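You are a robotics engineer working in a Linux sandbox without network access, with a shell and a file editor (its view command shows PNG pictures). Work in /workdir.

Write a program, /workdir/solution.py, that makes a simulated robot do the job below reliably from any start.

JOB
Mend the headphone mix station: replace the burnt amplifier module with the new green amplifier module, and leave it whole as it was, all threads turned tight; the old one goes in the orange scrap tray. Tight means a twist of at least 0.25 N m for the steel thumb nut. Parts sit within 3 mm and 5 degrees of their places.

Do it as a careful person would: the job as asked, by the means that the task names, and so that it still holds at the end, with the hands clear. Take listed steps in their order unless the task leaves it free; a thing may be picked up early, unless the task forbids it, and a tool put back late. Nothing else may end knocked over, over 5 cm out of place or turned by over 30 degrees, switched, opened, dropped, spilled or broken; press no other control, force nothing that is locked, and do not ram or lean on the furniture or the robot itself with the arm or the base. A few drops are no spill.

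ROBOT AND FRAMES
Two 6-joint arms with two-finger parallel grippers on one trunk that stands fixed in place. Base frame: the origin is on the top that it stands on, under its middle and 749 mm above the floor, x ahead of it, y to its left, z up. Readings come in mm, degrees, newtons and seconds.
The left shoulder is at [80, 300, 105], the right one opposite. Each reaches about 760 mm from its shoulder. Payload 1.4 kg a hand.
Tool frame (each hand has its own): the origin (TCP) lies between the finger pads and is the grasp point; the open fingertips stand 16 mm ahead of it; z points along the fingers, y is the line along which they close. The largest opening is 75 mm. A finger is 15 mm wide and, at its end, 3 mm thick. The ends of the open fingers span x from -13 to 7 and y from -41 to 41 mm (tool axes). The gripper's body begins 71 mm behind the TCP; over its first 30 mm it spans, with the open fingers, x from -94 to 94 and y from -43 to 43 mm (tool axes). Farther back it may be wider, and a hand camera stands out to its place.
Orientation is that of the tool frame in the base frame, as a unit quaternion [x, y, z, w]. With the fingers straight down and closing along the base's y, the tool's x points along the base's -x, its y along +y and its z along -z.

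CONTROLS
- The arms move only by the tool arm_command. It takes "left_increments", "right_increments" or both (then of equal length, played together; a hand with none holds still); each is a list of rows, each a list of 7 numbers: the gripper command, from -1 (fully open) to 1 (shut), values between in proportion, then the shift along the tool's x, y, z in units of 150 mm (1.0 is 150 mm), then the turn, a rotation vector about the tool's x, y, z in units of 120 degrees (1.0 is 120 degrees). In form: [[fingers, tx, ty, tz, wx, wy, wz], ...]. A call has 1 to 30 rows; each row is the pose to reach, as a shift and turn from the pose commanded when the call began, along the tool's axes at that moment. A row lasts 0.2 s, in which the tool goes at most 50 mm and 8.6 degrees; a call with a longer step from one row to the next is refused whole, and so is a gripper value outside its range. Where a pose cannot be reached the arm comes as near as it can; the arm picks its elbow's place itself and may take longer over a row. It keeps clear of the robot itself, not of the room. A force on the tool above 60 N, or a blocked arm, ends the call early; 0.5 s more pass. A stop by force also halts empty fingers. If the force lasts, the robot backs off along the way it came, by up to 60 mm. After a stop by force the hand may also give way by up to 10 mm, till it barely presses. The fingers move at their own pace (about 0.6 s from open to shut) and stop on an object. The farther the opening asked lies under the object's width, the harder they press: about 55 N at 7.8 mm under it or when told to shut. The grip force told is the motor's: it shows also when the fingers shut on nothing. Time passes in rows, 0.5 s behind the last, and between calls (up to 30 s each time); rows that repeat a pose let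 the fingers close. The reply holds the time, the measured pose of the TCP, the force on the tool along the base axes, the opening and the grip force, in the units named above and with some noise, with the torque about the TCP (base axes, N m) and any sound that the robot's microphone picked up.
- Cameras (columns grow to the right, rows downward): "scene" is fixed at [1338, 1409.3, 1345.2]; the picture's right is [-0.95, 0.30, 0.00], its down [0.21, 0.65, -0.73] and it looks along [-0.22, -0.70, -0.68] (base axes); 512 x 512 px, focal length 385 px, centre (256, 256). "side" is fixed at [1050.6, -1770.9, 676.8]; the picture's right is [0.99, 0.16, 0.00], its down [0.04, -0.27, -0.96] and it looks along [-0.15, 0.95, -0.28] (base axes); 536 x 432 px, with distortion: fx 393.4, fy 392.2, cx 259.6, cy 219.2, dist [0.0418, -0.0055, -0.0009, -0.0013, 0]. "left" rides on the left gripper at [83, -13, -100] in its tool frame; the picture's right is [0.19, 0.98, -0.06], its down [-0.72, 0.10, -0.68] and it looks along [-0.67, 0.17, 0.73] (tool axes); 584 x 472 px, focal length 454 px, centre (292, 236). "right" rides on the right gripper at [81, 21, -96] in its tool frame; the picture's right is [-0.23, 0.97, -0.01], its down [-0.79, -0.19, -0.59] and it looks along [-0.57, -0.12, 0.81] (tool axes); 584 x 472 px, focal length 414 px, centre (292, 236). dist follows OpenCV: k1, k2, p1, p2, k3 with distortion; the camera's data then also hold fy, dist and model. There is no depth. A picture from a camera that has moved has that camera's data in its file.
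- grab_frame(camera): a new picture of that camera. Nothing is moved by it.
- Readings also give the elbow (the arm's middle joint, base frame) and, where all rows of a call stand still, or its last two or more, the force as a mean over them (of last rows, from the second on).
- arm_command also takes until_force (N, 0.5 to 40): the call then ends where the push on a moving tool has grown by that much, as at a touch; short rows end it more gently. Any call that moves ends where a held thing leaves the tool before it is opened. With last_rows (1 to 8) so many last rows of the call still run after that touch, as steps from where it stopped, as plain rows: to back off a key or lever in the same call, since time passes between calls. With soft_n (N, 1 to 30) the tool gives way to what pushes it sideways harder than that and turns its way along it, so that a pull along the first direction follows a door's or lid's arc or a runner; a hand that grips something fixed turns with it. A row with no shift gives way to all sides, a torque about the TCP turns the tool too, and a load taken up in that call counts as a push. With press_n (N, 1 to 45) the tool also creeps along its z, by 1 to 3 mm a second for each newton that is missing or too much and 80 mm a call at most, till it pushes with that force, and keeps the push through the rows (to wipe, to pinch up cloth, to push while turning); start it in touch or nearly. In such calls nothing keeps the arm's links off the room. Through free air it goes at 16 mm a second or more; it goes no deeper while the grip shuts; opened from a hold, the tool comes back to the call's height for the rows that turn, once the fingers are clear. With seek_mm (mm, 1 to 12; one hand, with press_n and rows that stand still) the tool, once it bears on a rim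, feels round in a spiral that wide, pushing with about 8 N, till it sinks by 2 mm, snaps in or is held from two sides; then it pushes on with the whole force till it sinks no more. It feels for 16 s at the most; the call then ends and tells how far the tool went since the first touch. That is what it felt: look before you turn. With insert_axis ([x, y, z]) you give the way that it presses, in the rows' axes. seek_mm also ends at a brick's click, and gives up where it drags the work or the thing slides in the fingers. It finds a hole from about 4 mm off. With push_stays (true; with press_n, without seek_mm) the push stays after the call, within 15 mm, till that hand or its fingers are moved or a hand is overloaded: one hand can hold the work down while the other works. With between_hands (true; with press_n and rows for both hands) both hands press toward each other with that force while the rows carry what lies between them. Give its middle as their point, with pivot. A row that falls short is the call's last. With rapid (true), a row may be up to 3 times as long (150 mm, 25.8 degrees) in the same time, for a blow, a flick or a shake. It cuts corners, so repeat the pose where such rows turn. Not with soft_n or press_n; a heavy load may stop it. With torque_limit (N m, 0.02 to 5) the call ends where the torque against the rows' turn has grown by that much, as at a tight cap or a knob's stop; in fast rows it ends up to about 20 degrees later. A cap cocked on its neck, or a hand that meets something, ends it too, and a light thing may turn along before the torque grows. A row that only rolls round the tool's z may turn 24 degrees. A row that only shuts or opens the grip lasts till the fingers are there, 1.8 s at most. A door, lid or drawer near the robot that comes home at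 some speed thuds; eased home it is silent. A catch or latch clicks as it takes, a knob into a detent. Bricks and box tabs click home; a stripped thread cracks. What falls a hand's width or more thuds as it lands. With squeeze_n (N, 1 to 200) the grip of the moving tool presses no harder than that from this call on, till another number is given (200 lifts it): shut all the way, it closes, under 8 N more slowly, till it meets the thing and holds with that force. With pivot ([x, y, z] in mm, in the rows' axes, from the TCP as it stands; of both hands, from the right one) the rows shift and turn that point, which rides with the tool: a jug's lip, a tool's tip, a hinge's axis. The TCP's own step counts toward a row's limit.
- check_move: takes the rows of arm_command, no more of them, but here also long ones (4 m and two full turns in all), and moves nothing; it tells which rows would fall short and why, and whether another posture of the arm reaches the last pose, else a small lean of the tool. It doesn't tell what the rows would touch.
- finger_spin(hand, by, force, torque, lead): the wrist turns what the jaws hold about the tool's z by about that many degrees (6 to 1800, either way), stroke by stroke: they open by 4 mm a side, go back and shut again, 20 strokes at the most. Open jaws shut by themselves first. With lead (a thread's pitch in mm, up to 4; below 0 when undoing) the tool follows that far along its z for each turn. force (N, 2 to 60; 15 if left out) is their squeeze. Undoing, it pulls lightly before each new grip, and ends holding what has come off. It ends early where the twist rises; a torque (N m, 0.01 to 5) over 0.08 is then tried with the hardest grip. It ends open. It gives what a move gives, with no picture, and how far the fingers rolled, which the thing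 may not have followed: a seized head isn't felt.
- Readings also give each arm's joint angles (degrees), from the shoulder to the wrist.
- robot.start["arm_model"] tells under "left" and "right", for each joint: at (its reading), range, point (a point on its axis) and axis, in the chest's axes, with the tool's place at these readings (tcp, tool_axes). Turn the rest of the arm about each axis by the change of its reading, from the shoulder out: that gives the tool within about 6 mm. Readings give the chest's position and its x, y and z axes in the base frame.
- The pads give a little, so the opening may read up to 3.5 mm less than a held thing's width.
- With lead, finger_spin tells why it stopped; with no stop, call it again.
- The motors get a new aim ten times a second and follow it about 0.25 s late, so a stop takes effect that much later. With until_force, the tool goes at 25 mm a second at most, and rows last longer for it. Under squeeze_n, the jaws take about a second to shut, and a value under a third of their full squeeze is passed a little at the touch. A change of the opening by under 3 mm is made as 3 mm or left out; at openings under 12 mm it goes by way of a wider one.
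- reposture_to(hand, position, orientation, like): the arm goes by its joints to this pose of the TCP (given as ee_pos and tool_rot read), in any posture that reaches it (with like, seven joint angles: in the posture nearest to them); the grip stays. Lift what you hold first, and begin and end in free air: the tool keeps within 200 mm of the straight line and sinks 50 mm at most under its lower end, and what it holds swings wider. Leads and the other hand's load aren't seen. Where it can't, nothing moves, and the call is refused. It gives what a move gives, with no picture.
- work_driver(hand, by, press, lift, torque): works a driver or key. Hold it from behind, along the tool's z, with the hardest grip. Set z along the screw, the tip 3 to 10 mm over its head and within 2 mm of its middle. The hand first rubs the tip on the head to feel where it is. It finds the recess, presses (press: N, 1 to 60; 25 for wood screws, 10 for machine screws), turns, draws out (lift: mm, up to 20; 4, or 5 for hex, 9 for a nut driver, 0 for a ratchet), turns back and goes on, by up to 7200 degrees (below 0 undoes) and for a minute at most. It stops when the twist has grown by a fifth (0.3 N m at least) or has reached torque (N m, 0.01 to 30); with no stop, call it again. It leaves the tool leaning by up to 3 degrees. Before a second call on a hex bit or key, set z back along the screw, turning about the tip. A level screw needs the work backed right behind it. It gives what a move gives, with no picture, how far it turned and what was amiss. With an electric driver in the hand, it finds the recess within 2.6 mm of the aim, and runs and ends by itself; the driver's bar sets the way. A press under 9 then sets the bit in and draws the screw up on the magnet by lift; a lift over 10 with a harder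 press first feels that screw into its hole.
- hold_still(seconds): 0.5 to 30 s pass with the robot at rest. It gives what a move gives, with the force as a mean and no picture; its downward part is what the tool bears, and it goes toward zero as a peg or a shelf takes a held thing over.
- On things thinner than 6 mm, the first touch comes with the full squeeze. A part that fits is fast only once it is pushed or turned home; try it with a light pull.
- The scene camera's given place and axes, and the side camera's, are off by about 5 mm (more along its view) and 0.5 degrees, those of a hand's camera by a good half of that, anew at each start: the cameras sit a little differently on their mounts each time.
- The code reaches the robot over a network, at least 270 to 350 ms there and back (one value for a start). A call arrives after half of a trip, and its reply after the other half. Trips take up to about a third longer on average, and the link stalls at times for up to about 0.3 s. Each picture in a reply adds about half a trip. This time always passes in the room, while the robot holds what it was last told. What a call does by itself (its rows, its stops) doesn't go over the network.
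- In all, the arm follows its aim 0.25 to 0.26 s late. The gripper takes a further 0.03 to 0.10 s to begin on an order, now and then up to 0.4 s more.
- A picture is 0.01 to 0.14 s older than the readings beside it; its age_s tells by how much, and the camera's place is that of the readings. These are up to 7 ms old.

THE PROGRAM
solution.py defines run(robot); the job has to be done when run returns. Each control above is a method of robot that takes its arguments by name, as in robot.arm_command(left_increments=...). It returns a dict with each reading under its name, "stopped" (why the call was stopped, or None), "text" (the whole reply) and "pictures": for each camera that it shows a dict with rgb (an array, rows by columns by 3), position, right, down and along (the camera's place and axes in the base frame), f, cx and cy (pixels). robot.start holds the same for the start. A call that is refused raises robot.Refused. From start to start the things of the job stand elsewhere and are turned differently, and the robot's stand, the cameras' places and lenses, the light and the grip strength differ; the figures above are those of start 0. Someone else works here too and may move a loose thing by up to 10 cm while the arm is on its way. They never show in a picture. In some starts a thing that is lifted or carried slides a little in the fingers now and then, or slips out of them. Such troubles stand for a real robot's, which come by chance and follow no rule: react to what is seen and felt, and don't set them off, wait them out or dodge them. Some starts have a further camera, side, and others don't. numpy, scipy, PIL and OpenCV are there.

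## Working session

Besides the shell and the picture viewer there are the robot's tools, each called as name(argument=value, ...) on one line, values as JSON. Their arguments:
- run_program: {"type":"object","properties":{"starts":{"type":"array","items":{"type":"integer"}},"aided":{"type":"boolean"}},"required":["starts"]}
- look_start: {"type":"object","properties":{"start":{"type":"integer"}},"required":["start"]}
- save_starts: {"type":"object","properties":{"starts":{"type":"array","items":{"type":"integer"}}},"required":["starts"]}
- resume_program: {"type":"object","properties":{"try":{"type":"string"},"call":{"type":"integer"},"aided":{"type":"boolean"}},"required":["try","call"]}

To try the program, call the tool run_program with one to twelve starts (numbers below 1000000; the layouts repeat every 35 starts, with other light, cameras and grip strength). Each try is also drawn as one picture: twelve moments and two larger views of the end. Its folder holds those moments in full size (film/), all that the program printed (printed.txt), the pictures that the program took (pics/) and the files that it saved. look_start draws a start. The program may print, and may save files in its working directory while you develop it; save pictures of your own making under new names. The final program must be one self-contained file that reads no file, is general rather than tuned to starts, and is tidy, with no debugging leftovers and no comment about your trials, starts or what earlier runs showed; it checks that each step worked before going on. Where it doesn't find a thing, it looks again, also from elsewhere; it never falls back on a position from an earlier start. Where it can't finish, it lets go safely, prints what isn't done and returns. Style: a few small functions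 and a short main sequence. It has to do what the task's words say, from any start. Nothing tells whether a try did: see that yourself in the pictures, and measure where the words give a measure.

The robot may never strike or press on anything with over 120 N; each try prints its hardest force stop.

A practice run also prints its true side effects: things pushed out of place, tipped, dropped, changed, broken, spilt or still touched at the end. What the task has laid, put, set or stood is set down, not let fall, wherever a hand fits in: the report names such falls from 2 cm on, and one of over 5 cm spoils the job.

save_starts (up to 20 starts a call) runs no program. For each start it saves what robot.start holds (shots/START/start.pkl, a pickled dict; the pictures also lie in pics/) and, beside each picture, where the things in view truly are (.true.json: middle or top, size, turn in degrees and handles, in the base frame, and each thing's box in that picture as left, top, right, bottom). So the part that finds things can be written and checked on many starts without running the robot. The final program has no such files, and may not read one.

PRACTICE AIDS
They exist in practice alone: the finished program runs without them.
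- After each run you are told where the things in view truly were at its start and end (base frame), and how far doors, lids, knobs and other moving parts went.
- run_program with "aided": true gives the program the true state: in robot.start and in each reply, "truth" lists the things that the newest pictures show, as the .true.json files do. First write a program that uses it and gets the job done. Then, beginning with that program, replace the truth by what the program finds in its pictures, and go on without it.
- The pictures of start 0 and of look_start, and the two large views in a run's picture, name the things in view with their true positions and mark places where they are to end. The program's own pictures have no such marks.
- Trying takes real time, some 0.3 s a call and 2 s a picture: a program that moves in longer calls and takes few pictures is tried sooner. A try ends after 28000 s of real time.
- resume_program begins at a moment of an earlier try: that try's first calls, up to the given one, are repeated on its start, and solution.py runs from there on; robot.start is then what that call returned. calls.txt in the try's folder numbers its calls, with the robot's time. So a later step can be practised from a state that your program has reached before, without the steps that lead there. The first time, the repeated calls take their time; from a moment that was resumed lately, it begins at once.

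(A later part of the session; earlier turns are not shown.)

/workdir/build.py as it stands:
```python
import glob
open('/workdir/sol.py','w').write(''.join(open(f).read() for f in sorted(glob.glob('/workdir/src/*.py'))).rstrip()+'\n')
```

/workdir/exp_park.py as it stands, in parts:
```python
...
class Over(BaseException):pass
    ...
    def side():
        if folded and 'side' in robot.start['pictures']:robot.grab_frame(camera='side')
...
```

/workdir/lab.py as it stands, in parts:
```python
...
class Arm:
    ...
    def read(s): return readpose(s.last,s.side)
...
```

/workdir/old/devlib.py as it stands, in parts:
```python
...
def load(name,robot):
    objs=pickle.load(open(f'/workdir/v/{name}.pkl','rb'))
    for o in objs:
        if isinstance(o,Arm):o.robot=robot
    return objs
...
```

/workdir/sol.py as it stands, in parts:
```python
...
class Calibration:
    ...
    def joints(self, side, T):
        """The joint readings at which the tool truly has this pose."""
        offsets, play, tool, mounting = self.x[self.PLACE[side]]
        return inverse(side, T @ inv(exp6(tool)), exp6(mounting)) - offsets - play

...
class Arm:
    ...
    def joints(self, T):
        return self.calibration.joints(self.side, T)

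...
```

```bash
cd /workdir && ls runs/070_start381/film; python - <<'E'
import cv2,glob,numpy as np
fs=sorted(glob.glob('runs/070_start381/pics/*side.png'));print(fs)
top=np.hstack([cv2.resize(cv2.imread(f)[130:290,0:210],None,fx=4,fy=4,interpolation=cv2.INTER_CUBIC) for f in fs[:2]])
fs=sorted(glob.glob('runs/070_start381/film/*.png'))
im=[cv2.resize(cv2.imread(fs[k])[120:240,300:440],None,fx=3,fy=3,interpolation=cv2.INTER_CUBIC) for k in range(8)]
cv2.imwrite('v/f381e.png',np.vstack([top]+[np.hstack(im[k:k+4]) for k in (0,4)]))
E
head -30 runs/070_start381/log.txt | cut -c1-220; python - <<'E'
import numpy as np
np.set_printoptions(suppress=True,precision=1,linewidth=250)
for l in open('/workdir/runs/070_start381/joints.txt').readlines()[:36]:
    p=l.split();v=np.array(p[4:],float);print(p[:2],p[3],v[0:6].round(),'->',v[24:30].round(),'lag',(v[18:24]-v[24:30]),'F',v[-3:])
E
```

```text
00_0s.png
01_14s.png
02_33s.png
03_47s.png
04_63s.png
05_74s.png
06_95s.png
07_112s.png
08_137s.png
09_156s.png
10_202s.png
11_218s.png
['runs/070_start381/pics/000_side.png', 'runs/070_start381/pics/116_side.png']
0 t0 > survey 
 48 sight left 0.83/456 [-13.45   8.6   20.7    3.49  -3.08   0.55] moved [-22.78  -4.23  -0.71]
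 53 sight right 0.89/446 [ 1.25 14.14 -4.56 -0.04  0.55  0.8 ] moved [-1.98  8.5  -0.88]
 58 sight left 0.88/445 [ 1.02 -1.78 -0.96  0.5  -1.55 -1.08] moved [-5.44  2.04  0.19]
 63 sight left 0.90/376 [-0.45  0.43 -0.28  0.4   0.12  0.34] moved [ 0.3  -0.54 -0.07]
 66 sight left 0.89/350 [ 0.48 -1.36 -0.26 -0.11 -0.15  0.21] moved [-0.12  0.14  0.05]
 71 sight right 0.88/407 [-0.37 -2.17  1.58 -0.65  0.27  0.04] moved [-0.58 -1.14  0.28]
 74 sight right 0.89/279 [-0.17  1.02 -3.31  0.73  0.14 -0.34] moved [-0.18  0.52 -0.06]
 77 sight right 0.78/252 [ 2.27 -0.73  0.77  0.17 -0.25  0.45] moved [ 0.54 -0.45 -0.02]
 77 t148 > search  scrap tray (327.5 -6.4 44.8 y130.3 t0.0)      
   82 track   scrap tray (301.9 240.2 -7.5 y10.6 t3.3) = M0.98/140 (302.4 237.9 9.0 y10.6 t0.1)  
   82 detect_near   scrap tray (301.9 240.2 -7.5 y10.6 t3.3) = M0.54/77 (322.7 228.0 -25.0 y8.9 t5.4)  
   82 track   scrap tray (302.4 237.9 9.0 y10.6 t0.1) = M0.98/140 (302.4 237.9 9.0 y10.6 t0.1)  
   85 track   scrap tray (301.9 240.2 -7.5 y10.6 t3.3) = M0.75/103 (303.5 245.0 3.1 y12.3 t4.5)  
   85 detect_near   scrap tray (301.9 240.2 -7.5 y10.6 t3.3) = M0.53/79 (298.8 258.1 -11.8 y9.8 t5.2)  
   85 track   scrap tray (302.4 237.9 9.0 y10.6 t0.1) = M0.98/140 (302.4 237.9 9.0 y10.6 t0.1)  
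   85 track   scrap tray (302.4 237.9 9.0 y10.6 t0.1) = M0.95/124 (301.2 240.6 9.0 y11.0 t0.5)  
   85 track   scrap tray (303.5 245.0 3.1 y12.3 t4.5) = M0.98/140 (302.4 237.9 9.0 y10.6 t0.1)  
   85 track   scrap tray (303.5 245.0 3.1 y12.3 t4.5) = M0.76/104 (303.5 245.0 3.1 y12.3 t4.5)  
  85 confirm  scrap tray (301.9 240.2 -7.5 y10.6 t3.3) = True  
 85 t168 > search  new module (302.4 237.9 9.0 y10.6 t0.1)      
   88 track   new module (366.0 304.7 43.3 y-40.9 t175.8) = M0.69/62 (366.5 309.6 41.6 y-97.2 t179.2)  
   88 detect_near   new module (366.0 304.7 43.3 y-40.9 t175.8) = M0.89/89 (366.8 310.0 11.9 y177.5 t1.2)  
   88 track   new module (366.5 309.6 41.6 y-97.2 t179.2) = M0.70/63 (366.6 309.6 41.4 y-108.9 t179.4)  
   88 track   new module (366.8 310.0 11.9 y177.5 t1.2) = M0.89/89 (366.9 309.8 11.5 y177.1 t0.8)  
   91 track   new module (366.0 304.7 43.3 y-40.9 t175.8) = M0.71/64 (366.2 307.8 39.4 y1.8 t169.4)  
   91 detect_near   new module (366.0 304.7 43.3 y-40.9 t175.8) = M0.89/89 (365.9 306.9 11.9 y176.8 t1.6)  
   91 track   new module (366.5 309.6 41.6 y-97.2 t179.2) = M0.70/63 (366.6 309.6 41.4 y-108.9 t179.4)  
   91 track   new module (366.5 309.6 41.6 y-97.2 t179.2) = M0.68/61 (365.2 307.1 36.7 y47.3 t178.1)  
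   91 track   new module (366.8 310.0 11.9 y177.5 t1.2) = M0.89/89 (366.9 309.8 11.5 y177.1 t0.8)  
['4', 'right'] 9 [  4. -47. 150.  26.  -3.   4.] -> [-15. -30. 110.  70.   0.   0.] lag [-0.5  0.2 -0.5  0.5  0.3 -0.6] F [-2.4  0.8 -5. ]
['6', 'left'] 16 [ -3. -52. 150.  25.   5.  -2.] -> [-51.  -9.  94.  79.  18. -66.] lag [ 0.1  0.6 -0.7  0.7  1.  -0.3] F [-2.5  2.4 -3.3]
['9', 'left'] 12 [-51.  -9.  94.  78.  18. -66.] -> [-72.  18.  60.  62.  12. -97.] lag [-0.2  0.6 -0.7 -0.7 -0.3 -0.8] F [-0.7  5.7 -3.2]
['14', 'left'] 33 [-72.  18.  60.  62.  12. -97.] -> [  85.   -8.  106.   82.   44. -107.] lag [ 0.2 -0.3  0.4  0.4  0.2  0. ] F [ 3.5 -0.4 -0.4]
['17', 'left'] 14 [  85.   -8.  106.   82.   44. -107.] -> [  31.  -36.  111.   80.   42. -107.] lag [-0.8  0.   0.4 -0.1 -0.2 -1. ] F [-0.8  1.8  1. ]
['20', 'left'] 13 [  31.  -36.  111.   80.   42. -107.] -> [ 56. -29. 109.  76.   5. -97.] lag [-0.   0.4 -0.7 -0.5 -0.6  0. ] F [-0.4  1.3  0.7]
['23', 'left'] 28 [ 56. -29. 109.  76.   5. -97.] -> [ 14. -30. 110.  70.   0.  -1.] lag [-0.1  0.   0.4 -0.5 -0.4  0.6] F [1.  1.2 3.3]
['25', 'right'] 27 [-15. -30. 110.  70.  -0.   0.] -> [-51. -35. 117.  69.  -3.  96.] lag [ 0.  -0.4  0.5 -0.1 -0.2  0.6] F [ 2.4 -0.8  1.8]
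['28', 'right'] 16 [-51. -35. 117.  69.  -3.  96.] -> [-38. -26. 114.  75. -53.  63.] lag [ 0.4  0.4 -0.6  0.3 -0.5 -0.3] F [-1.  -0.2 -2. ]
['31', 'right'] 23 [-38. -26. 114.  75. -53.  63.] -> [-102.  -38.  117.   73.  -17.   93.] lag [ 0.2 -0.2  0.3 -0.4  0.9  0.9] F [ 1.2 -2.5  3.2]
['36', 'right'] 32 [-102.  -38.  117.   73.  -17.   93.] -> [ 44.   7.  80.  62. -45. 101.] lag [ 0.3  0.6 -0.3 -0.9 -0.6  0.6] F [-0.1 -1.  -1.1]
['39', 'right'] 20 [ 44.   7.  80.  62. -45. 101.] -> [-15. -30. 110.  69.   0.   0.] lag [-0.1 -0.2  0.3  0.6  0.5 -0.4] F [ 2.4 -0.8  3.1]
['41', 'left'] 15 [ 15. -30. 110.  70.  -0.  -1.] -> [ 78. -20. 112.  80. -26.  57.] lag [ 0.1  0.4  0.3  0.5 -0.9  0.3] F [ 1.2 -0.2  1.1]
['44', 'left'] 27 [ 78. -20. 112.  80. -26.  57.] -> [-35.  17.  74.  70.  49. -78.] lag [-0.2  0.6 -0.2 -0.7  0.7 -0.7] F [-4.9  2.8 -4. ]
['47', 'left'] 9 [-35.  17.  74.  70.  49. -78.] -> [-14.  23.  78.  76.  46. -68.] lag [ 0.3  1.   0.4  0.9 -0.2  0.7] F [-0.1 -1.7  1.6]
['50', 'left'] 18 [-14.  23.  78.  76.  46. -68.] -> [ 15. -30. 110.  70.   0.   0.] lag [-0.1 -0.1  0.6 -0.7 -0.7  0.2] F [ 1.6 -1.7  2.3]
['52', 'right'] 15 [-15. -30. 110.  69.   0.   0.] -> [ 39. -17. 122.  46. -30.  57.] lag [ 0.2  0.6  0.4 -0.5 -0.8  0.3] F [-0.9 -1.2  0. ]
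['55', 'right'] 15 [ 39. -17. 122.  46. -30.  57.] -> [-15. -30. 110.  70.  -0.   0.] lag [-0.2 -0.3 -0.8  0.8  0.4 -0.5] F [ 1.3  1.7 -0.2]
['57', 'left'] 30 [ 15. -30. 110.  70.   0.   0.] -> [-52.  19.  84.  76.  -3.  77.] lag [-0.2  1.  -0.8  0.4 -0.1  0.5] F [-2.6  3.  -2. ]
['62', 'left'] 31 [-52.  19.  84.  76.  -3.  77.] -> [-38.   4. 106.  48.  16. -67.] lag [ 0.2 -0.5  0.4 -0.4  0.5 -0.7] F [ 2.4 -1.8  1.3]
['65', 'left'] 11 [-38.   4. 106.  48.  16. -67.] -> [-35.  16.  88.  60.  -1. -99.] lag [ 0.4  0.8 -0.8  0.8 -0.1 -0.4] F [-3.1  2.8 -2.3]
['68', 'left'] 17 [-35.  16.  88.  60.  -1. -99.] -> [ 15. -30. 110.  70.   0.   0.] lag [0.2 0.3 0.3 0.9 0.4 0.4] F [ 2.4 -2.5  3.1]
['70', 'right'] 24 [-15. -30. 110.  70.  -0.  -0.] -> [ 51.   6.  95.  68.  -1. -43.] lag [ 0.3  0.8 -0.9 -0.3  0.2 -0.7] F [-0.8 -1.  -1. ]
['73', 'right'] 24 [ 51.   6.  95.  68.  -1. -43.] -> [ 22.  19.  92.  56. -42.  34.] lag [-0.2  0.6 -0.6 -0.3 -0.7  0.6] F [-3.9 -1.  -0.7]
['76', 'right'] 14 [ 22.  19.  92.  56. -42.  34.] -> [ 35.  15.  95.  65. -25.  94.] lag [ 0.2 -0.9  0.5  0.3  0.5  0.5] F [6.3 1.5 0.1]
['79', 'right'] 17 [ 35.  15.  95.  65. -25.  94.] -> [-15. -30. 110.  70.  -0.   0.] lag [-0.3 -0.3  0.5  0.8  0.5 -0.4] F [1.8 1.5 0.4]
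['81', 'left'] 8 [ 15. -30. 110.  70.   0.   0.] -> [  4. -28. 119.  79.   5. -16.] lag [-0.5  0.5  0.4  0.6  0.3 -1. ] F [ 0.8  1.5 -0.1]
['84', 'left'] 11 [  4. -28. 119.  79.   5. -16.] -> [-14.  -4. 102.  81. -10. -73.] lag [-0.2  0.7 -0.7  0.4 -0.4 -0.3] F [-2.6  2.4 -2.2]
['87', 'left'] 14 [-14.  -4. 102.  81. -10. -73.] -> [ 39.  -1. 131.  44.  41. -55.] lag [ 0.1  0.6  0.4 -0.2  0.3  0.5] F [ 0.4 -0.5 -0.7]
['90', 'left'] 11 [ 39.  -1. 131.  44.  41. -55.] -> [ 28.  17. 102.  76.  17. -73.] lag [-0.3  0.9 -0.5  0.5 -0.4 -0.6] F [-2.9 -1.9 -0.4]
['94', 'left'] 7 [ 28.  17. 102.  76.  17. -73.] -> [  7.  15.  99.  75.  -6. -81.] lag [-0.2 -0.5 -0.5 -0.5 -0.5 -0.7] F [ 1.   0.7 -0.6]
['97', 'left'] 6 [  7.  15.  99.  75.  -6. -81.] -> [ 10.  10. 108.  66.   0. -78.] lag [ 0.3 -0.4  0.6 -0.8  0.5  0.5] F [2.9 0.2 1.5]
['99', 'left'] 4 [ 10.  10. 108.  66.   0. -78.] -> [ 11.  11. 112.  61.   0. -78.] lag [ 0.2  0.7  0.6 -0.7  0.6  0.5] F [-0.1  0.4  1.2]
['101', 'left'] 2 [ 11.  11. 112.  61.   0. -78.] -> [ 11.  12. 112.  60.   1. -78.] lag [ 0.2  0.7  0.5 -0.6  0.5 -0.1] F [-1.6 -1.1  0.6]
['105', 'left'] 6 [ 11.  12. 112.  60.   1. -78.] -> [ 11.  10. 107.  66.   1. -78.] lag [0. 0. 0. 0. 0. 0.] F [-0.8 -1.  -2.7]
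```

View /workdir/v/f381e.png

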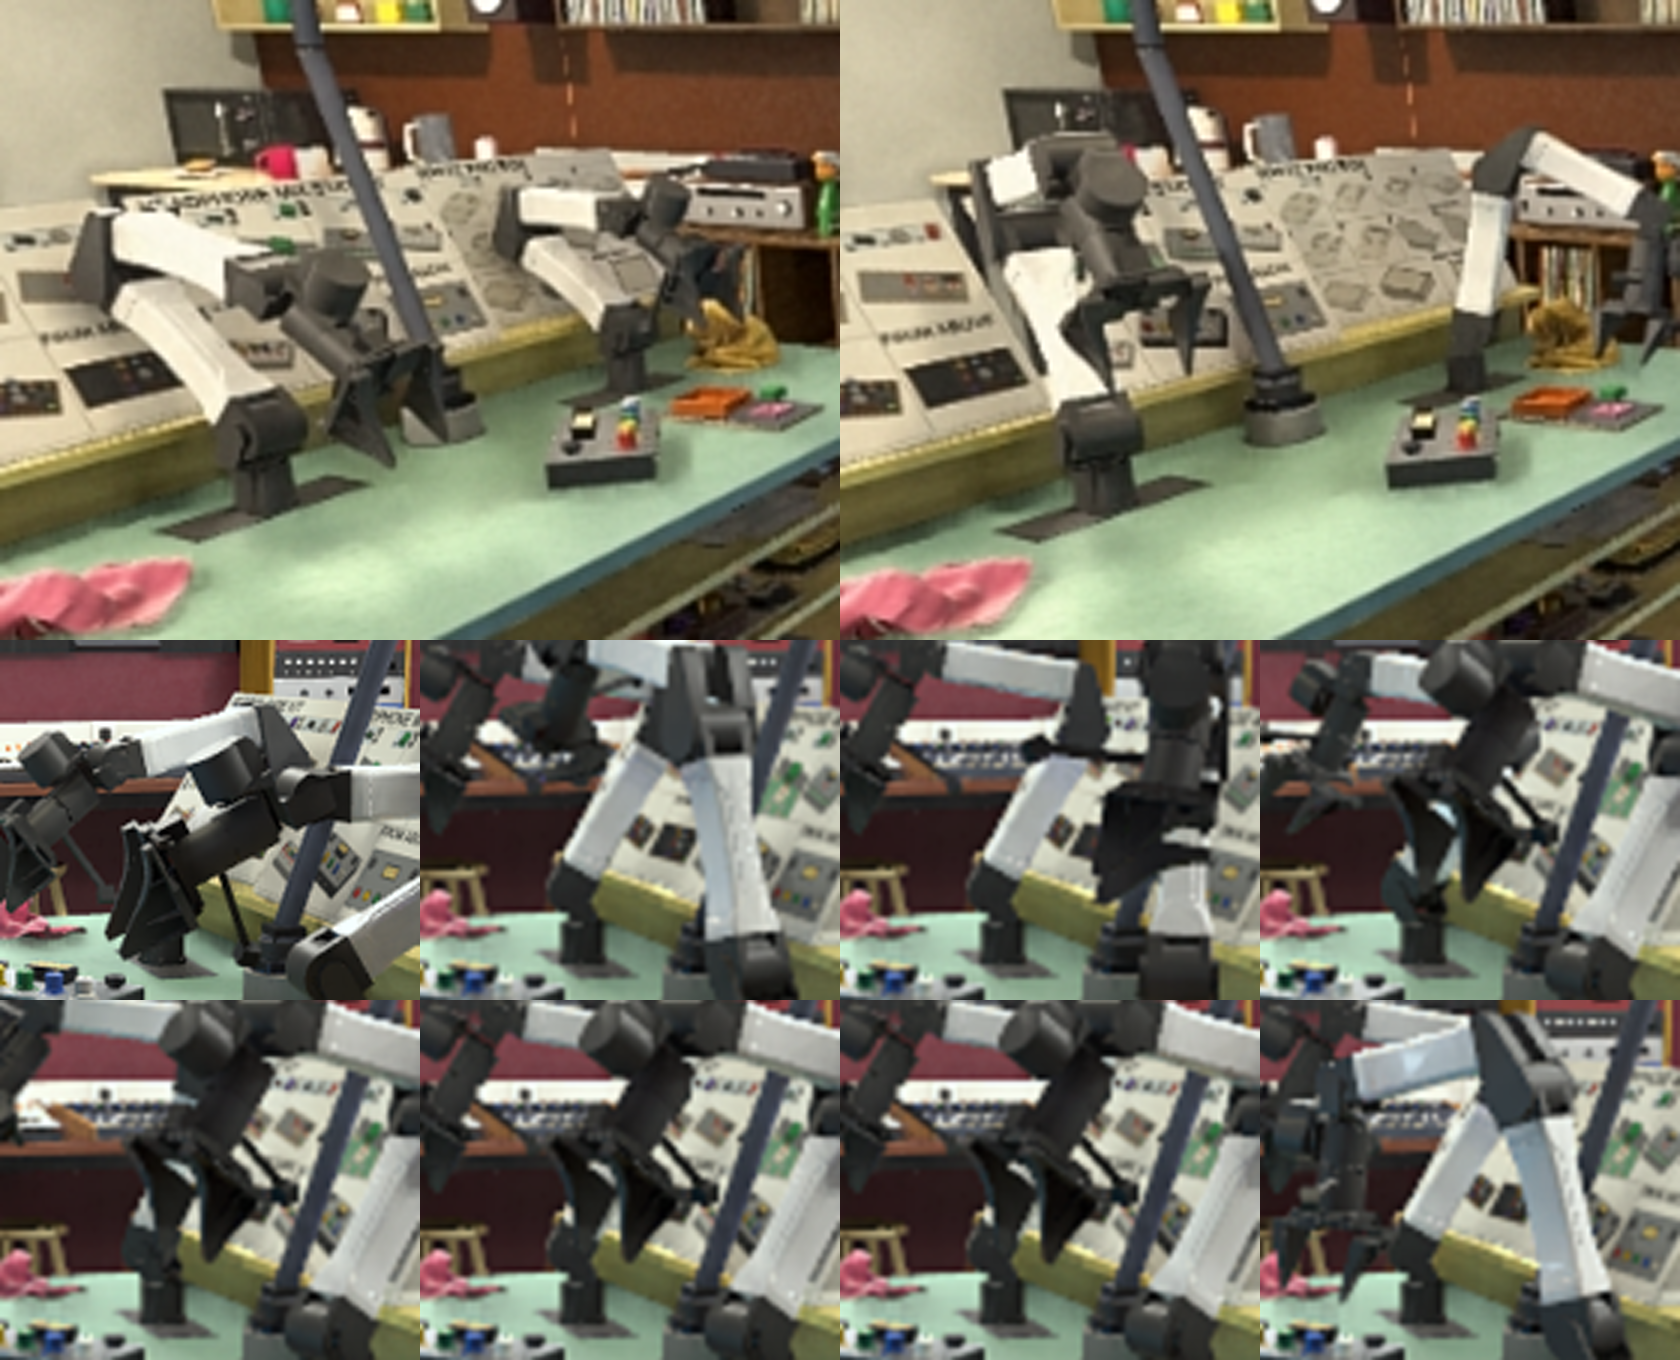

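```bash
cd /workdir && rm -f STOP && grep -l "care leaflet" shots/*/pics/*true.json | head; python - <<'E'
import glob,json
for f in glob.glob('/workdir/shots/*/pics/*true.json'):
    for t in json.load(open(f))['things']:
        if 'care' in t['name']:print(f[15:],t)
E
cat > solution.py <<'E'
import sys;sys.path.insert(0,'/workdir')
import devlib
def run(robot):
    for _ in range(7):robot.hold_still(seconds=30)
E
```

```text
176/pics/000_side.true.json {'name': 'care kit leaflet', 'centre': [631.0, 195.0, 227.0], 'size': [420.0, 193.0, 265.0], 'yaw': -86.0, 'tilt': 0, 'foot_top_z': [94.0, 360.0], 'box': [-16, 196, 52, 305]}
176/pics/000_scene.true.json {'name': 'care kit leaflet', 'centre': [631.0, 195.0, 227.0], 'size': [420.0, 193.0, 265.0], 'yaw': -86.0, 'tilt': 0, 'foot_top_z': [94.0, 360.0], 'box': [426, 175, 512, 262]}
176/pics/000_right.true.json {'name': 'care kit leaflet', 'centre': [631.0, 195.0, 227.0], 'size': [420.0, 193.0, 265.0], 'yaw': -86.0, 'tilt': 0, 'foot_top_z': [94.0, 360.0]}
176/pics/000_left.true.json {'name': 'care kit leaflet', 'centre': [631.0, 195.0, 227.0], 'size': [420.0, 193.0, 265.0], 'yaw': -86.0, 'tilt': 0, 'foot_top_z': [94.0, 360.0], 'box': [49, 427, 325, 472]}
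23/pics/000_side.true.json {'name': 'care kit leaflet', 'centre': [597.0, 228.0, 233.0], 'size': [420.0, 193.0, 265.0], 'yaw': -83.0, 'tilt': 0, 'foot_top_z': [100.0, 365.0], 'box': [35, 242, 257, 449]}
23/pics/000_scene.true.json {'name': 'care kit leaflet', 'centre': [597.0, 228.0, 233.0], 'size': [420.0, 193.0, 265.0], 'yaw': -83.0, 'tilt': 0, 'foot_top_z': [100.0, 365.0], 'box': [0, 230, 80, 367]}
23/pics/000_right.true.json {'name': 'care kit leaflet', 'centre': [597.0, 228.0, 233.0], 'size': [420.0, 193.0, 265.0], 'yaw': -83.0, 'tilt': 0, 'foot_top_z': [100.0, 365.0]}
23/pics/000_left.true.json {'name': 'care kit leaflet', 'centre': [597.0, 228.0, 233.0], 'size': [420.0, 193.0, 265.0], 'yaw': -83.0, 'tilt': 0, 'foot_top_z': [100.0, 365.0], 'box': [132, 355, 408, 472]}
33/pics/000_side.true.json {'name': 'care kit leaflet', 'centre': [621.0, 315.0, 234.0], 'size': [420.0, 193.0, 265.0], 'yaw': -84.0, 'tilt': 0, 'foot_top_z': [101.0, 366.0], 'box': [-18, 189, 68, 258]}
33/pics/000_scene.true.json {'name': 'care kit leaflet', 'centre': [621.0, 315.0, 234.0], 'size': [420.0, 193.0, 265.0], 'yaw': -84.0, 'tilt': 0, 'foot_top_z': [101.0, 366.0], 'box': [0, 246, 98, 488]}
33/pics/000_right.true.json {'name': 'care kit leaflet', 'centre': [621.0, 315.0, 234.0], 'size': [420.0, 193.0, 265.0], 'yaw': -84.0, 'tilt': 0, 'foot_top_z': [101.0, 366.0]}
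33/pics/000_left.true.json {'name': 'care kit leaflet', 'centre': [621.0, 315.0, 234.0], 'size': [420.0, 193.0, 265.0], 'yaw': -84.0, 'tilt': 0, 'foot_top_z': [101.0, 366.0], 'box': [0, 355, 410, 472]}
93/pics/000_side.true.json {'name': 'care kit leaflet', 'centre': [597.0, 228.0, 233.0], 'size': [420.0, 193.0, 265.0], 'yaw': -83.0, 'tilt': 0, 'foot_top_z': [100.0, 365.0], 'box': [406, 123, 476, 189]}
93/pics/000_scene.true.json {'name': 'care kit leaflet', 'centre': [597.0, 228.0, 233.0], 'size': [420.0, 193.0, 265.0], 'yaw': -83.0, 'tilt': 0, 'foot_top_z': [100.0, 365.0], 'box': [15, 322, 218, 512]}
93/pics/000_right.true.json {'name': 'care kit leaflet', 'centre': [597.0, 228.0, 233.0], 'size': [420.0, 193.0, 265.0], 'yaw': -83.0, 'tilt': 0, 'foot_top_z': [100.0, 365.0]}
93/pics/000_left.true.json {'name': 'care kit leaflet', 'centre': [597.0, 228.0, 233.0], 'size': [420.0, 193.0, 265.0], 'yaw': -83.0, 'tilt': 0, 'foot_top_z': [100.0, 365.0], 'box': [0, 339, 429, 472]}
77/pics/000_side.true.json {'name': 'care kit leaflet', 'centre': [605.0, 259.0, 231.0], 'size': [420.0, 193.0, 265.0], 'yaw': -83.0, 'tilt': 0, 'foot_top_z': [98.0, 363.0], 'box': [456, 150, 528, 226]}
77/pics/000_scene.true.json {'name': 'care kit leaflet', 'centre': [605.0, 259.0, 231.0], 'size': [420.0, 193.0, 265.0], 'yaw': -83.0, 'tilt': 0, 'foot_top_z': [98.0, 363.0], 'box': [0, 229, 67, 366]}
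77/pics/000_right.true.json {'name': 'care kit leaflet', 'centre': [605.0, 259.0, 231.0], 'size': [420.0, 193.0, 265.0], 'yaw': -83.0, 'tilt': 0, 'foot_top_z': [98.0, 363.0]}
77/pics/000_left.true.json {'name': 'care kit leaflet', 'centre': [605.0, 259.0, 231.0], 'size': [420.0, 193.0, 265.0], 'yaw': -83.0, 'tilt': 0, 'foot_top_z': [98.0, 363.0], 'box': [154, 433, 443, 472]}
9/pics/000_side.true.json {'name': 'care kit leaflet', 'centre': [581.0, 270.0, 227.0], 'size': [420.0, 193.0, 265.0], 'yaw': -85.0, 'tilt': 0, 'foot_top_z': [95.0, 360.0], 'box': [525, 147, 549, 234]}
9/pics/000_scene.true.json {'name': 'care kit leaflet', 'centre': [581.0, 270.0, 227.0], 'size': [420.0, 193.0, 265.0], 'yaw': -85.0, 'tilt': 0, 'foot_top_z': [95.0, 360.0], 'box': [424, 146, 487, 231]}
9/pics/000_right.true.json {'name': 'care kit leaflet', 'centre': [581.0, 270.0, 227.0], 'size': [420.0, 193.0, 265.0], 'yaw': -85.0, 'tilt': 0, 'foot_top_z': [95.0, 360.0]}
9/pics/000_left.true.json {'name': 'care kit leaflet', 'centre': [581.0, 270.0, 227.0], 'size': [420.0, 193.0, 265.0], 'yaw': -85.0, 'tilt': 0, 'foot_top_z': [95.0, 360.0], 'box': [0, 350, 435, 472]}
128/pics/000_side.true.json {'name': 'care kit leaflet', 'centre': [597.0, 228.0, 233.0], 'size': [420.0, 193.0, 265.0], 'yaw': -83.0, 'tilt': 0, 'foot_top_z': [100.0, 365.0], 'box': [407, 118, 473, 182]}
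128/pics/000_scene.true.json {'name': 'care kit leaflet', 'centre': [597.0, 228.0, 233.0], 'size': [420.0, 193.0, 265.0], 'yaw': -83.0, 'tilt': 0, 'foot_top_z': [100.0, 365.0], 'box': [444, 176, 512, 251]}
128/pics/000_right.true.json {'name': 'care kit leaflet', 'centre': [597.0, 228.0, 233.0], 'size': [420.0, 193.0, 265.0], 'yaw': -83.0, 'tilt': 0, 'foot_top_z': [100.0, 365.0]}
128/pics/000_left.true.json {'name': 'care kit leaflet', 'centre': [597.0, 228.0, 233.0], 'size': [420.0, 193.0, 265.0], 'yaw': -83.0, 'tilt': 0, 'foot_top_z': [100.0, 365.0], 'box': [109, 372, 396, 472]}
11/pics/000_side.true.json {'name': 'care kit leaflet', 'centre': [622.0, 162.0, 228.0], 'size': [420.0, 193.0, 265.0], 'yaw': -89.0, 'tilt': 0, 'foot_top_z': [95.0, 360.0], 'box': [384, 62, 453, 137]}
11/pics/000_scene.true.json {'name': 'care kit leaflet', 'centre': [622.0, 162.0, 228.0], 'size': [420.0, 193.0, 265.0], 'yaw': -89.0, 'tilt': 0, 'foot_top_z': [95.0, 360.0], 'box': [332, 489, 395, 512]}
11/pics/000_right.true.json {'name': 'care kit leaflet', 'centre': [622.0, 162.0, 228.0], 'size': [420.0, 193.0, 265.0], 'yaw': -89.0, 'tilt': 0, 'foot_top_z': [95.0, 360.0]}
11/pics/000_left.true.json {'name': 'care kit leaflet', 'centre': [622.0, 162.0, 228.0], 'size': [420.0, 193.0, 265.0], 'yaw': -89.0, 'tilt': 0, 'foot_top_z': [95.0, 360.0], 'box': [55, 361, 348, 472]}
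211/pics/000_side.true.json {'name': 'care kit leaflet', 'centre': [631.0, 195.0, 227.0], 'size': [420.0, 193.0, 265.0], 'yaw': -86.0, 'tilt': 0, 'foot_top_z': [94.0, 360.0], 'box': [370, 72, 441, 133]}
211/pics/000_scene.true.json {'name': 'care kit leaflet', 'centre': [631.0, 195.0, 227.0], 'size': [420.0, 193.0, 265.0], 'yaw': -86.0, 'tilt': 0, 'foot_top_z': [94.0, 360.0], 'box': [44, 294, 259, 512]}
211/pics/000_right.true.json {'name': 'care kit leaflet', 'centre': [631.0, 195.0, 227.0], 'size': [420.0, 193.0, 265.0], 'yaw': -86.0, 'tilt': 0, 'foot_top_z': [94.0, 360.0]}
211/pics/000_left.true.json {'name': 'care kit leaflet', 'centre': [631.0, 195.0, 227.0], 'size': [420.0, 193.0, 265.0], 'yaw': -86.0, 'tilt': 0, 'foot_top_z': [94.0, 360.0], 'box': [137, 428, 404, 472]}
24/pics/000_side.true.json {'name': 'care kit leaflet', 'centre': [648.0, 145.0, 232.0], 'size': [420.0, 193.0, 265.0], 'yaw': -94.0, 'tilt': 0, 'foot_top_z': [100.0, 365.0], 'box': [299, 404, 413, 443]}
24/pics/000_scene.true.json {'name': 'care kit leaflet', 'centre': [648.0, 145.0, 232.0], 'size': [420.0, 193.0, 265.0], 'yaw': -94.0, 'tilt': 0, 'foot_top_z': [100.0, 365.0], 'box': [0, 217, 64, 335]}
24/pics/000_right.true.json {'name': 'care kit leaflet', 'centre': [648.0, 145.0, 232.0], 'size': [420.0, 193.0, 265.0], 'yaw': -94.0, 'tilt': 0, 'foot_top_z': [100.0, 365.0]}
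24/pics/000_left.true.json {'name': 'care kit leaflet', 'centre': [648.0, 145.0, 232.0], 'size': [420.0, 193.0, 265.0], 'yaw': -94.0, 'tilt': 0, 'foot_top_z': [100.0, 365.0], 'box': [0, 412, 346, 472]}
36/pics/000_side.true.json {'name': 'care kit leaflet', 'centre': [631.0, 195.0, 227.0], 'size': [420.0, 193.0, 265.0], 'yaw': -86.0, 'tilt': 0, 'foot_top_z': [94.0, 360.0], 'box': [351, 59, 432, 122]}
36/pics/000_scene.true.json {'name': 'care kit leaflet', 'centre': [631.0, 195.0, 227.0], 'size': [420.0, 193.0, 265.0], 'yaw': -86.0, 'tilt': 0, 'foot_top_z': [94.0, 360.0], 'box': [85, 265, 365, 512]}
36/pics/000_right.true.json {'name': 'care kit leaflet', 'centre': [631.0, 195.0, 227.0], 'size': [420.0, 193.0, 265.0], 'yaw': -86.0, 'tilt': 0, 'foot_top_z': [94.0, 360.0]}
36/pics/000_left.true.json {'name': 'care kit leaflet', 'centre': [631.0, 195.0, 227.0], 'size': [420.0, 193.0, 265.0], 'yaw': -86.0, 'tilt': 0, 'foot_top_z': [94.0, 360.0], 'box': [133, 389, 417, 472]}
281/pics/000_side.true.json {'name': 'care kit leaflet', 'centre': [631.0, 195.0, 227.0], 'size': [420.0, 193.0, 265.0], 'yaw': -86.0, 'tilt': 0, 'foot_top_z': [94.0, 360.0], 'box': [0, 171, 92, 250]}
281/pics/000_scene.true.json {'name': 'care kit leaflet', 'centre': [631.0, 195.0, 227.0], 'size': [420.0, 193.0, 265.0], 'yaw': -86.0, 'tilt': 0, 'foot_top_z': [94.0, 360.0], 'box': [502, 207, 512, 269]}
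281/pics/000_right.true.json {'name': 'care kit leaflet', 'centre': [631.0, 195.0, 227.0], 'size': [420.0, 193.0, 265.0], 'yaw': -86.0, 'tilt': 0, 'foot_top_z': [94.0, 360.0]}
281/pics/000_left.true.json {'name': 'care kit leaflet', 'centre': [631.0, 195.0, 227.0], 'size': [420.0, 193.0, 265.0], 'yaw': -86.0, 'tilt': 0, 'foot_top_z': [94.0, 360.0], 'box': [108, 423, 393, 472]}
7/pics/000_side.true.json {'name': 'care kit leaflet', 'centre': [605.0, 259.0, 231.0], 'size': [420.0, 193.0, 265.0], 'yaw': -83.0, 'tilt': 0, 'foot_top_z': [98.0, 363.0], 'box': [-12, 202, 80, 351]}
7/pics/000_scene.true.json {'name': 'care kit leaflet', 'centre': [605.0, 259.0, 231.0], 'size': [420.0, 193.0, 265.0], 'yaw': -83.0, 'tilt': 0, 'foot_top_z': [98.0, 363.0], 'box': [59, 305, 298, 512]}
7/pics/000_right.true.json {'name': 'care kit leaflet', 'centre': [605.0, 259.0, 231.0], 'size': [420.0, 193.0, 265.0], 'yaw': -83.0, 'tilt': 0, 'foot_top_z': [98.0, 363.0]}
7/pics/000_left.true.json {'name': 'care kit leaflet', 'centre': [605.0, 259.0, 231.0], 'size': [420.0, 193.0, 265.0], 'yaw': -83.0, 'tilt': 0, 'foot_top_z': [98.0, 363.0], 'box': [0, 349, 584, 472]}
141/pics/000_side.true.json {'name': 'care kit leaflet', 'centre': [631.0, 195.0, 227.0], 'size': [420.0, 193.0, 265.0], 'yaw': -86.0, 'tilt': 0, 'foot_top_z': [94.0, 360.0], 'box': [305, 104, 383, 184]}
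141/pics/000_scene.true.json {'name': 'care kit leaflet', 'centre': [631.0, 195.0, 227.0], 'size': [420.0, 193.0, 265.0], 'yaw': -86.0, 'tilt': 0, 'foot_top_z': [94.0, 360.0], 'box': [51, 199, 425, 512]}
141/pics/000_right.true.json {'name': 'care kit leaflet', 'centre': [631.0, 195.0, 227.0], 'size': [420.0, 193.0, 265.0], 'yaw': -86.0, 'tilt': 0, 'foot_top_z': [94.0, 360.0]}
141/pics/000_left.true.json {'name': 'care kit leaflet', 'centre': [631.0, 195.0, 227.0], 'size': [420.0, 193.0, 265.0], 'yaw': -86.0, 'tilt': 0, 'foot_top_z': [94.0, 360.0], 'box': [116, 384, 364, 472]}
20/pics/000_side.true.json {'name': 'care kit leaflet', 'centre': [652.0, 219.0, 225.0], 'size': [420.0, 193.0, 265.0], 'yaw': -93.0, 'tilt': 0, 'foot_top_z': [93.0, 358.0], 'box': [409, 117, 478, 191]}
20/pics/000_scene.true.json {'name': 'care kit leaflet', 'centre': [652.0, 219.0, 225.0], 'size': [420.0, 193.0, 265.0], 'yaw': -93.0, 'tilt': 0, 'foot_top_z': [93.0, 358.0], 'box': [437, 178, 512, 272]}
20/pics/000_right.true.json {'name': 'care kit leaflet', 'centre': [652.0, 219.0, 225.0], 'size': [420.0, 193.0, 265.0], 'yaw': -93.0, 'tilt': 0, 'foot_top_z': [93.0, 358.0]}
20/pics/000_left.true.json {'name': 'care kit leaflet', 'centre': [652.0, 219.0, 225.0], 'size': [420.0, 193.0, 265.0], 'yaw': -93.0, 'tilt': 0, 'foot_top_z': [93.0, 358.0], 'box': [135, 399, 386, 472]}
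10/pics/000_side.true.json {'name': 'care kit leaflet', 'centre': [617.0, 261.0, 228.0], 'size': [420.0, 193.0, 265.0], 'yaw': -83.0, 'tilt': 0, 'foot_top_z': [96.0, 361.0], 'box': [366, 400, 542, 440]}
10/pics/000_scene.true.json {'name': 'care kit leaflet', 'centre': [617.0, 261.0, 228.0], 'size': [420.0, 193.0, 265.0], 'yaw': -83.0, 'tilt': 0, 'foot_top_z': [96.0, 361.0], 'box': [0, 230, 69, 343]}
10/pics/000_right.true.json {'name': 'care kit leaflet', 'centre': [617.0, 261.0, 228.0], 'size': [420.0, 193.0, 265.0], 'yaw': -83.0, 'tilt': 0, 'foot_top_z': [96.0, 361.0]}
10/pics/000_left.true.json {'name': 'care kit leaflet', 'centre': [617.0, 261.0, 228.0], 'size': [420.0, 193.0, 265.0], 'yaw': -83.0, 'tilt': 0, 'foot_top_z': [96.0, 361.0], 'box': [0, 389, 379, 472]}
246/pics/000_side.true.json {'name': 'care kit leaflet', 'centre': [631.0, 195.0, 227.0], 'size': [420.0, 193.0, 265.0], 'yaw': -86.0, 'tilt': 0, 'foot_top_z': [94.0, 360.0], 'box': [79, 239, 299, 439]}
246/pics/000_scene.true.json {'name': 'care kit leaflet', 'centre': [631.0, 195.0, 227.0], 'size': [420.0, 193.0, 265.0], 'yaw': -86.0, 'tilt': 0, 'foot_top_z': [94.0, 360.0], 'box': [332, 114, 445, 223]}
246/pics/000_right.true.json {'name': 'care kit leaflet', 'centre': [631.0, 195.0, 227.0], 'size': [420.0, 193.0, 265.0], 'yaw': -86.0, 'tilt': 0, 'foot_top_z': [94.0, 360.0]}
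246/pics/000_left.true.json {'name': 'care kit leaflet', 'centre': [631.0, 195.0, 227.0], 'size': [420.0, 193.0, 265.0], 'yaw': -86.0, 'tilt': 0, 'foot_top_z': [94.0, 360.0], 'box': [0, 346, 362, 472]}
1/pics/000_side.true.json {'name': 'care kit leaflet', 'centre': [631.0, 195.0, 227.0], 'size': [420.0, 193.0, 265.0], 'yaw': -86.0, 'tilt': 0, 'foot_top_z': [94.0, 360.0], 'box': [430, 142, 494, 211]}
1/pics/000_scene.true.json {'name': 'care kit leaflet', 'centre': [631.0, 195.0, 227.0], 'size': [420.0, 193.0, 265.0], 'yaw': -86.0, 'tilt': 0, 'foot_top_z': [94.0, 360.0], 'box': [0, 220, 65, 337]}
1/pics/000_right.true.json {'name': 'care kit leaflet', 'centre': [631.0, 195.0, 227.0], 'size': [420.0, 193.0, 265.0], 'yaw': -86.0, 'tilt': 0, 'foot_top_z': [94.0, 360.0]}
1/pics/000_left.true.json {'name': 'care kit leaflet', 'centre': [631.0, 195.0, 227.0], 'size': [420.0, 193.0, 265.0], 'yaw': -86.0, 'tilt': 0, 'foot_top_z': [94.0, 360.0], 'box': [102, 335, 326, 431]}
```

run_program(starts=[381], aided=true)

```text
start 381: the program ran to its end; ended at 216 s after 7 calls; force stops 0; side effects: care leaflet was pushed out of place; picture: runs/071_start381/film.png
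truly, at the start (base frame, mm): mix station case middle [316.0, -1.0, 29.0], turned 132.0 degrees; mix station faceplate middle [316.0, -1.0, 51.0], turned 132.0 degrees; green amplifier module middle [349.0, 314.0, 21.0], turned 178.0 degrees; steel thumb nut middle [234.0, 40.0, 50.0], turned 132.0 degrees; red level knob middle [396.0, -43.0, 55.0], turned 132.0 degrees; yellow level knob middle [368.0, -11.0, 55.0], turned 132.0 degrees; green level knob middle [340.0, 20.0, 55.0], turned 132.0 degrees; blue level knob middle [312.0, 51.0, 55.0], turned 132.0 degrees; white level knob middle [285.0, 83.0, 55.0], turned 132.0 degrees; orange scrap tray middle [287.0, 245.0, 20.0], turned 102.0 degrees; grey spares board middle [332.0, 258.0, 8.0], turned 96.0 degrees; white fan box middle [255.0, 253.0, -166.0], turned 92.0 degrees; white fan box front wall middle [347.0, 256.0, -166.0], turned to -0.0 degrees (shut 90.0, open 0.0); white fan box right side middle [251.0, 362.0, -166.0], turned to -0.0 degrees (shut 90.0, open 0.0); white fan box inner wall middle [398.0, 258.0, -166.0], turned to 0.0 degrees (shut 90.0, open 0.0); white fan box right front ear middle [345.0, 365.0, -166.0], turned to -0.0 degrees (shut 90.0, open 0.0)
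truly, at the end (base frame, mm): mix station case middle [316.0, -1.0, 29.0], turned 132.0 degrees; mix station faceplate middle [316.0, -1.0, 51.0], turned 132.0 degrees; green amplifier module middle [349.0, 314.0, 21.0], turned 178.0 degrees; steel thumb nut middle [234.0, 40.0, 50.0], turned 132.0 degrees; red level knob middle [396.0, -43.0, 55.0], turned 132.0 degrees; yellow level knob middle [368.0, -11.0, 55.0], turned 132.0 degrees; green level knob middle [340.0, 20.0, 55.0], turned 132.0 degrees; blue level knob middle [312.0, 51.0, 55.0], turned 132.0 degrees; white level knob middle [285.0, 83.0, 55.0], turned 132.0 degrees; orange scrap tray middle [287.0, 245.0, 20.0], turned 102.0 degrees; grey spares board middle [332.0, 258.0, 8.0], turned 96.0 degrees; white fan box middle [255.0, 253.0, -166.0], turned 92.0 degrees; white fan box front wall middle [347.0, 256.0, -166.0], turned to -0.0 degrees (shut 90.0, open 0.0); white fan box right side middle [251.0, 362.0, -166.0], turned to -0.0 degrees (shut 90.0, open 0.0); white fan box inner wall middle [398.0, 258.0, -166.0], turned to 0.0 degrees (shut 90.0, open 0.0); white fan box right front ear middle [345.0, 365.0, -166.0], turned to -0.0 degrees (shut 90.0, open 0.0)
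truly, parts that move: white fan box front wall turns from 90 (shut) to 0 (open) degrees: -0 at the start, -0 to -0 on the way, -0 at the end; white fan box right side turns from 90 (shut) to 0 (open) degrees: -0 at the start, -0 to -0 on the way, -0 at the end; white fan box inner wall turns from 90 (shut) to 0 (open) degrees: 0 at the start, 0 to 0 on the way, 0 at the end; white fan box right front ear turns from 90 (shut) to 0 (open) degrees: -0 at the start, -0 to -0 on the way, -0 at the end
```

```bash
cd /workdir && cp old/solution_run068.py solution.py; diff old/solution_run068.py sol.py; tail -12 runs/070_start381/log.txt | cut -c1-200; grep -n -E "check_hand|plan_spot| x " runs/070_start372/log.txt | cut -c1-200 | sed -n 1,30p
```

```text
713c713,714
<         self.part = self.grasp = None  # what it holds, and the tool's pose in that part's frame
---
>         self.part = None  # what it holds
>         self.grasp = self.meant_grasp = None  # the tool's pose in that part's frame, as seen and as planned
1666c1667
<     arm.part, arm.grasp = part, inv(bench.where(part)) @ arm.tool
---
>     arm.part, arm.grasp, arm.meant_grasp = part, inv(bench.where(part)) @ arm.tool, grasp
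1705a1707,1714
> def parking_spot(bench, arm):
>     """Where to set the held part down; a seen grasp that allows this nowhere gives way to the planned one."""
>     for grasp in (arm.grasp, arm.meant_grasp):
>         if (T := plan_spot(bench, arm, arm.part, grasp)[0]) is not None:
>             arm.grasp = grasp
>             return T
> 
> 
1709c1718
<     while (T := plan_spot(bench, arm, part, arm.grasp)[0]) is not None:
---
>     while (T := parking_spot(bench, arm)) is not None:
91 plan_lift  = right (0.0 26.0 19.0 y0.0 t180.0) (307.6 -232.8 4.8 y176.2 t0.0)  
91 t200 > pick_up  new module
  91 plan_spot  left new module (0.0 0.0 27.5 y0.0 t180.0) = (329.7 403.7 1.8 y178.3 t0.0) 176.00  
 91 plan_pick  new module = left (0.0 0.0 27.5 y0.0 t180.0)  
 91 t200 > take  left new module (0.0 0.0 27.5 y0.0 t180.0)
   95 track   new module (363.7 309.0 11.9 y176.1 t8.2) = M0.90/97 (366.7 306.7 11.0 y176.5 t1.1)  
  95 locate   new module = True (366.7 306.7 11.0 y176.5 t1.1) 
   100 track   new module (366.7 306.7 11.0 y176.5 t1.1) = M0.91/98 (366.9 307.4 10.8 y176.9 t0.9)  
  100 locate   new module = True (366.9 307.4 10.8 y176.9 t0.9) 
  103 check_hand left  = M0.91/73 (367.3 307.8 10.9 y177.5 t0.9) [  0.27   0.45  28.07   0.01   0.33 -90.46] w29.2 
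   ! 105 ['stopped in row 5 (left hand): the held thing left the tool; the commanded pose is now the measured one']
 105 x pick_up: the left arm was stopped: stopped in row 5 (left hand): the held thing left the tool; the commanded pose is now the measured one
42: 105 plan_spot  right faceplate (0.0 26.0 19.0 y0.0 t180.0) = (181.0 -5.0 -3.4 y87.9 t0.0) 330.00  
50:   116 check_hand right  = M0.82/37 (370.7 -76.4 37.4 y48.5 t0.7) [-1.27 -0.4  21.84  0.62 -6.9  14.96] w24.8 
60:  149 check_hand right  = M0.80/28 (370.9 -77.1 37.4 y48.3 t0.5) [  -0.46   -0.31   21.13   -0.64   -0.5  -120.03] w23.2 
103: 196 check_hand right  = M0.95/35 (371.2 -77.4 70.5 y-101.8 t0.2) [   0.     -0.01   20.58   -0.58   -0.17 -119.99] w24.0 
108: 196 plan_spot  right right thumb nut (0.0 -0.0 20.6 y-148.1 t179.5) = (348.2 29.0 -5.5 y-90.9 t0.0) 291.64  
109: 199 check_hand right  = M0.95/35 (348.5 29.7 18.6 y-91.2 t0.1) [   0.     -0.01   20.58   -0.58   -0.17 -119.99] w24.0 
121:  216 check_hand right  = M0.51/19 (349.3 29.0 -6.0 y-90.9 t3.6) [  -0.16   -0.3    18.88    0.      0.1  -149.78] w25.1 
122: 219 check_hand right  = M1.00/37 (349.6 28.5 13.3 y-91.0 t0.5) [   0.67    0.36   18.72   -0.72   -0.18 -149.79] w25.1 
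124:219 plan_spot  right right thumb nut (4.7 -0.9 9.4 y-151.5 t179.5) =  0  
129:  219 plan_spot  right right thumb nut (4.7 -0.9 9.4 y-151.5 t179.5) =  0  
130:  219 plan_spot  right right thumb nut (0.0 0.0 20.5 y0.0 t180.0) = (348.2 29.0 -5.5 y-90.9 t0.0) 291.40  
131:  221 check_hand right  = M0.97/36 (347.4 29.7 13.0 y-91.1 t0.3) [   1.26    0.48   19.64    0.11   -0.28 -150.  ] w25.1 
143:   238 check_hand right  = M0.92/34 (349.6 25.3 -7.6 y-94.7 t0.6) [-0.73 -0.6  20.66 -0.29  0.33 60.28] w23.8 
144:  241 check_hand right  = M0.95/35 (350.0 25.7 12.8 y-94.6 t0.8) [-0.73 -0.6  20.66 -0.29  0.33 60.28] w23.8 
154:   246 check_hand right  = M0.97/35 (370.4 -77.7 58.7 y47.9 t0.7) [-0.34 -0.88 20.66 -0.39  0.26 90.  ] w23.8 
156:   248 check_hand right  = M1.00/36 (373.1 -75.9 50.3 y47.9 t1.1) [-0.34 -0.88 20.66 -0.39  0.26 90.  ] w23.8 
159:   250 check_hand right  = M0.92/33 (372.9 -75.4 49.5 y48.8 t1.0) [-0.34 -0.88 20.66 -0.39  0.26 90.  ] w23.8 
162:   252 check_hand right  = M0.92/33 (372.2 -76.2 50.0 y48.4 t0.9) [-0.34 -0.88 20.66 -0.39  0.26 90.  ] w23.8 
203:   306 check_hand right  = M0.97/38 (370.9 -76.3 37.0 y48.3 t0.7) [ -0.16  -0.04  22.43   0.18   0.61 -57.82] w24.8 
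```

```bash
cd /workdir && python build.py && cp sol.py solution.py && python -c "import ast;ast.parse(open('solution.py').read())" && grep -n -E "open\(|devlib|workdir|truth" solution.py; head -24 solution.py
```

```text
"""Replaces the amplifier module of the headphone mix station.

The hand cameras match edge models of the parts; the same sightings calibrate
both arms.  Units are mm, degrees and newtons, and poses are 4 x 4 matrices.
"""
import contextlib
import functools
import itertools

import cv2
import numpy as np
from scipy.spatial.transform import Rotation

# ------------------------------------------------------------------ poses


def pose(rotation=np.eye(3), position=(0, 0, 0)):
    T = np.eye(4)
    T[:3, :3], T[:3, 3] = rotation, position
    return T


def shift(x=0.0, y=0.0, z=0.0):
    """Translation; takes arrays as well."""
```

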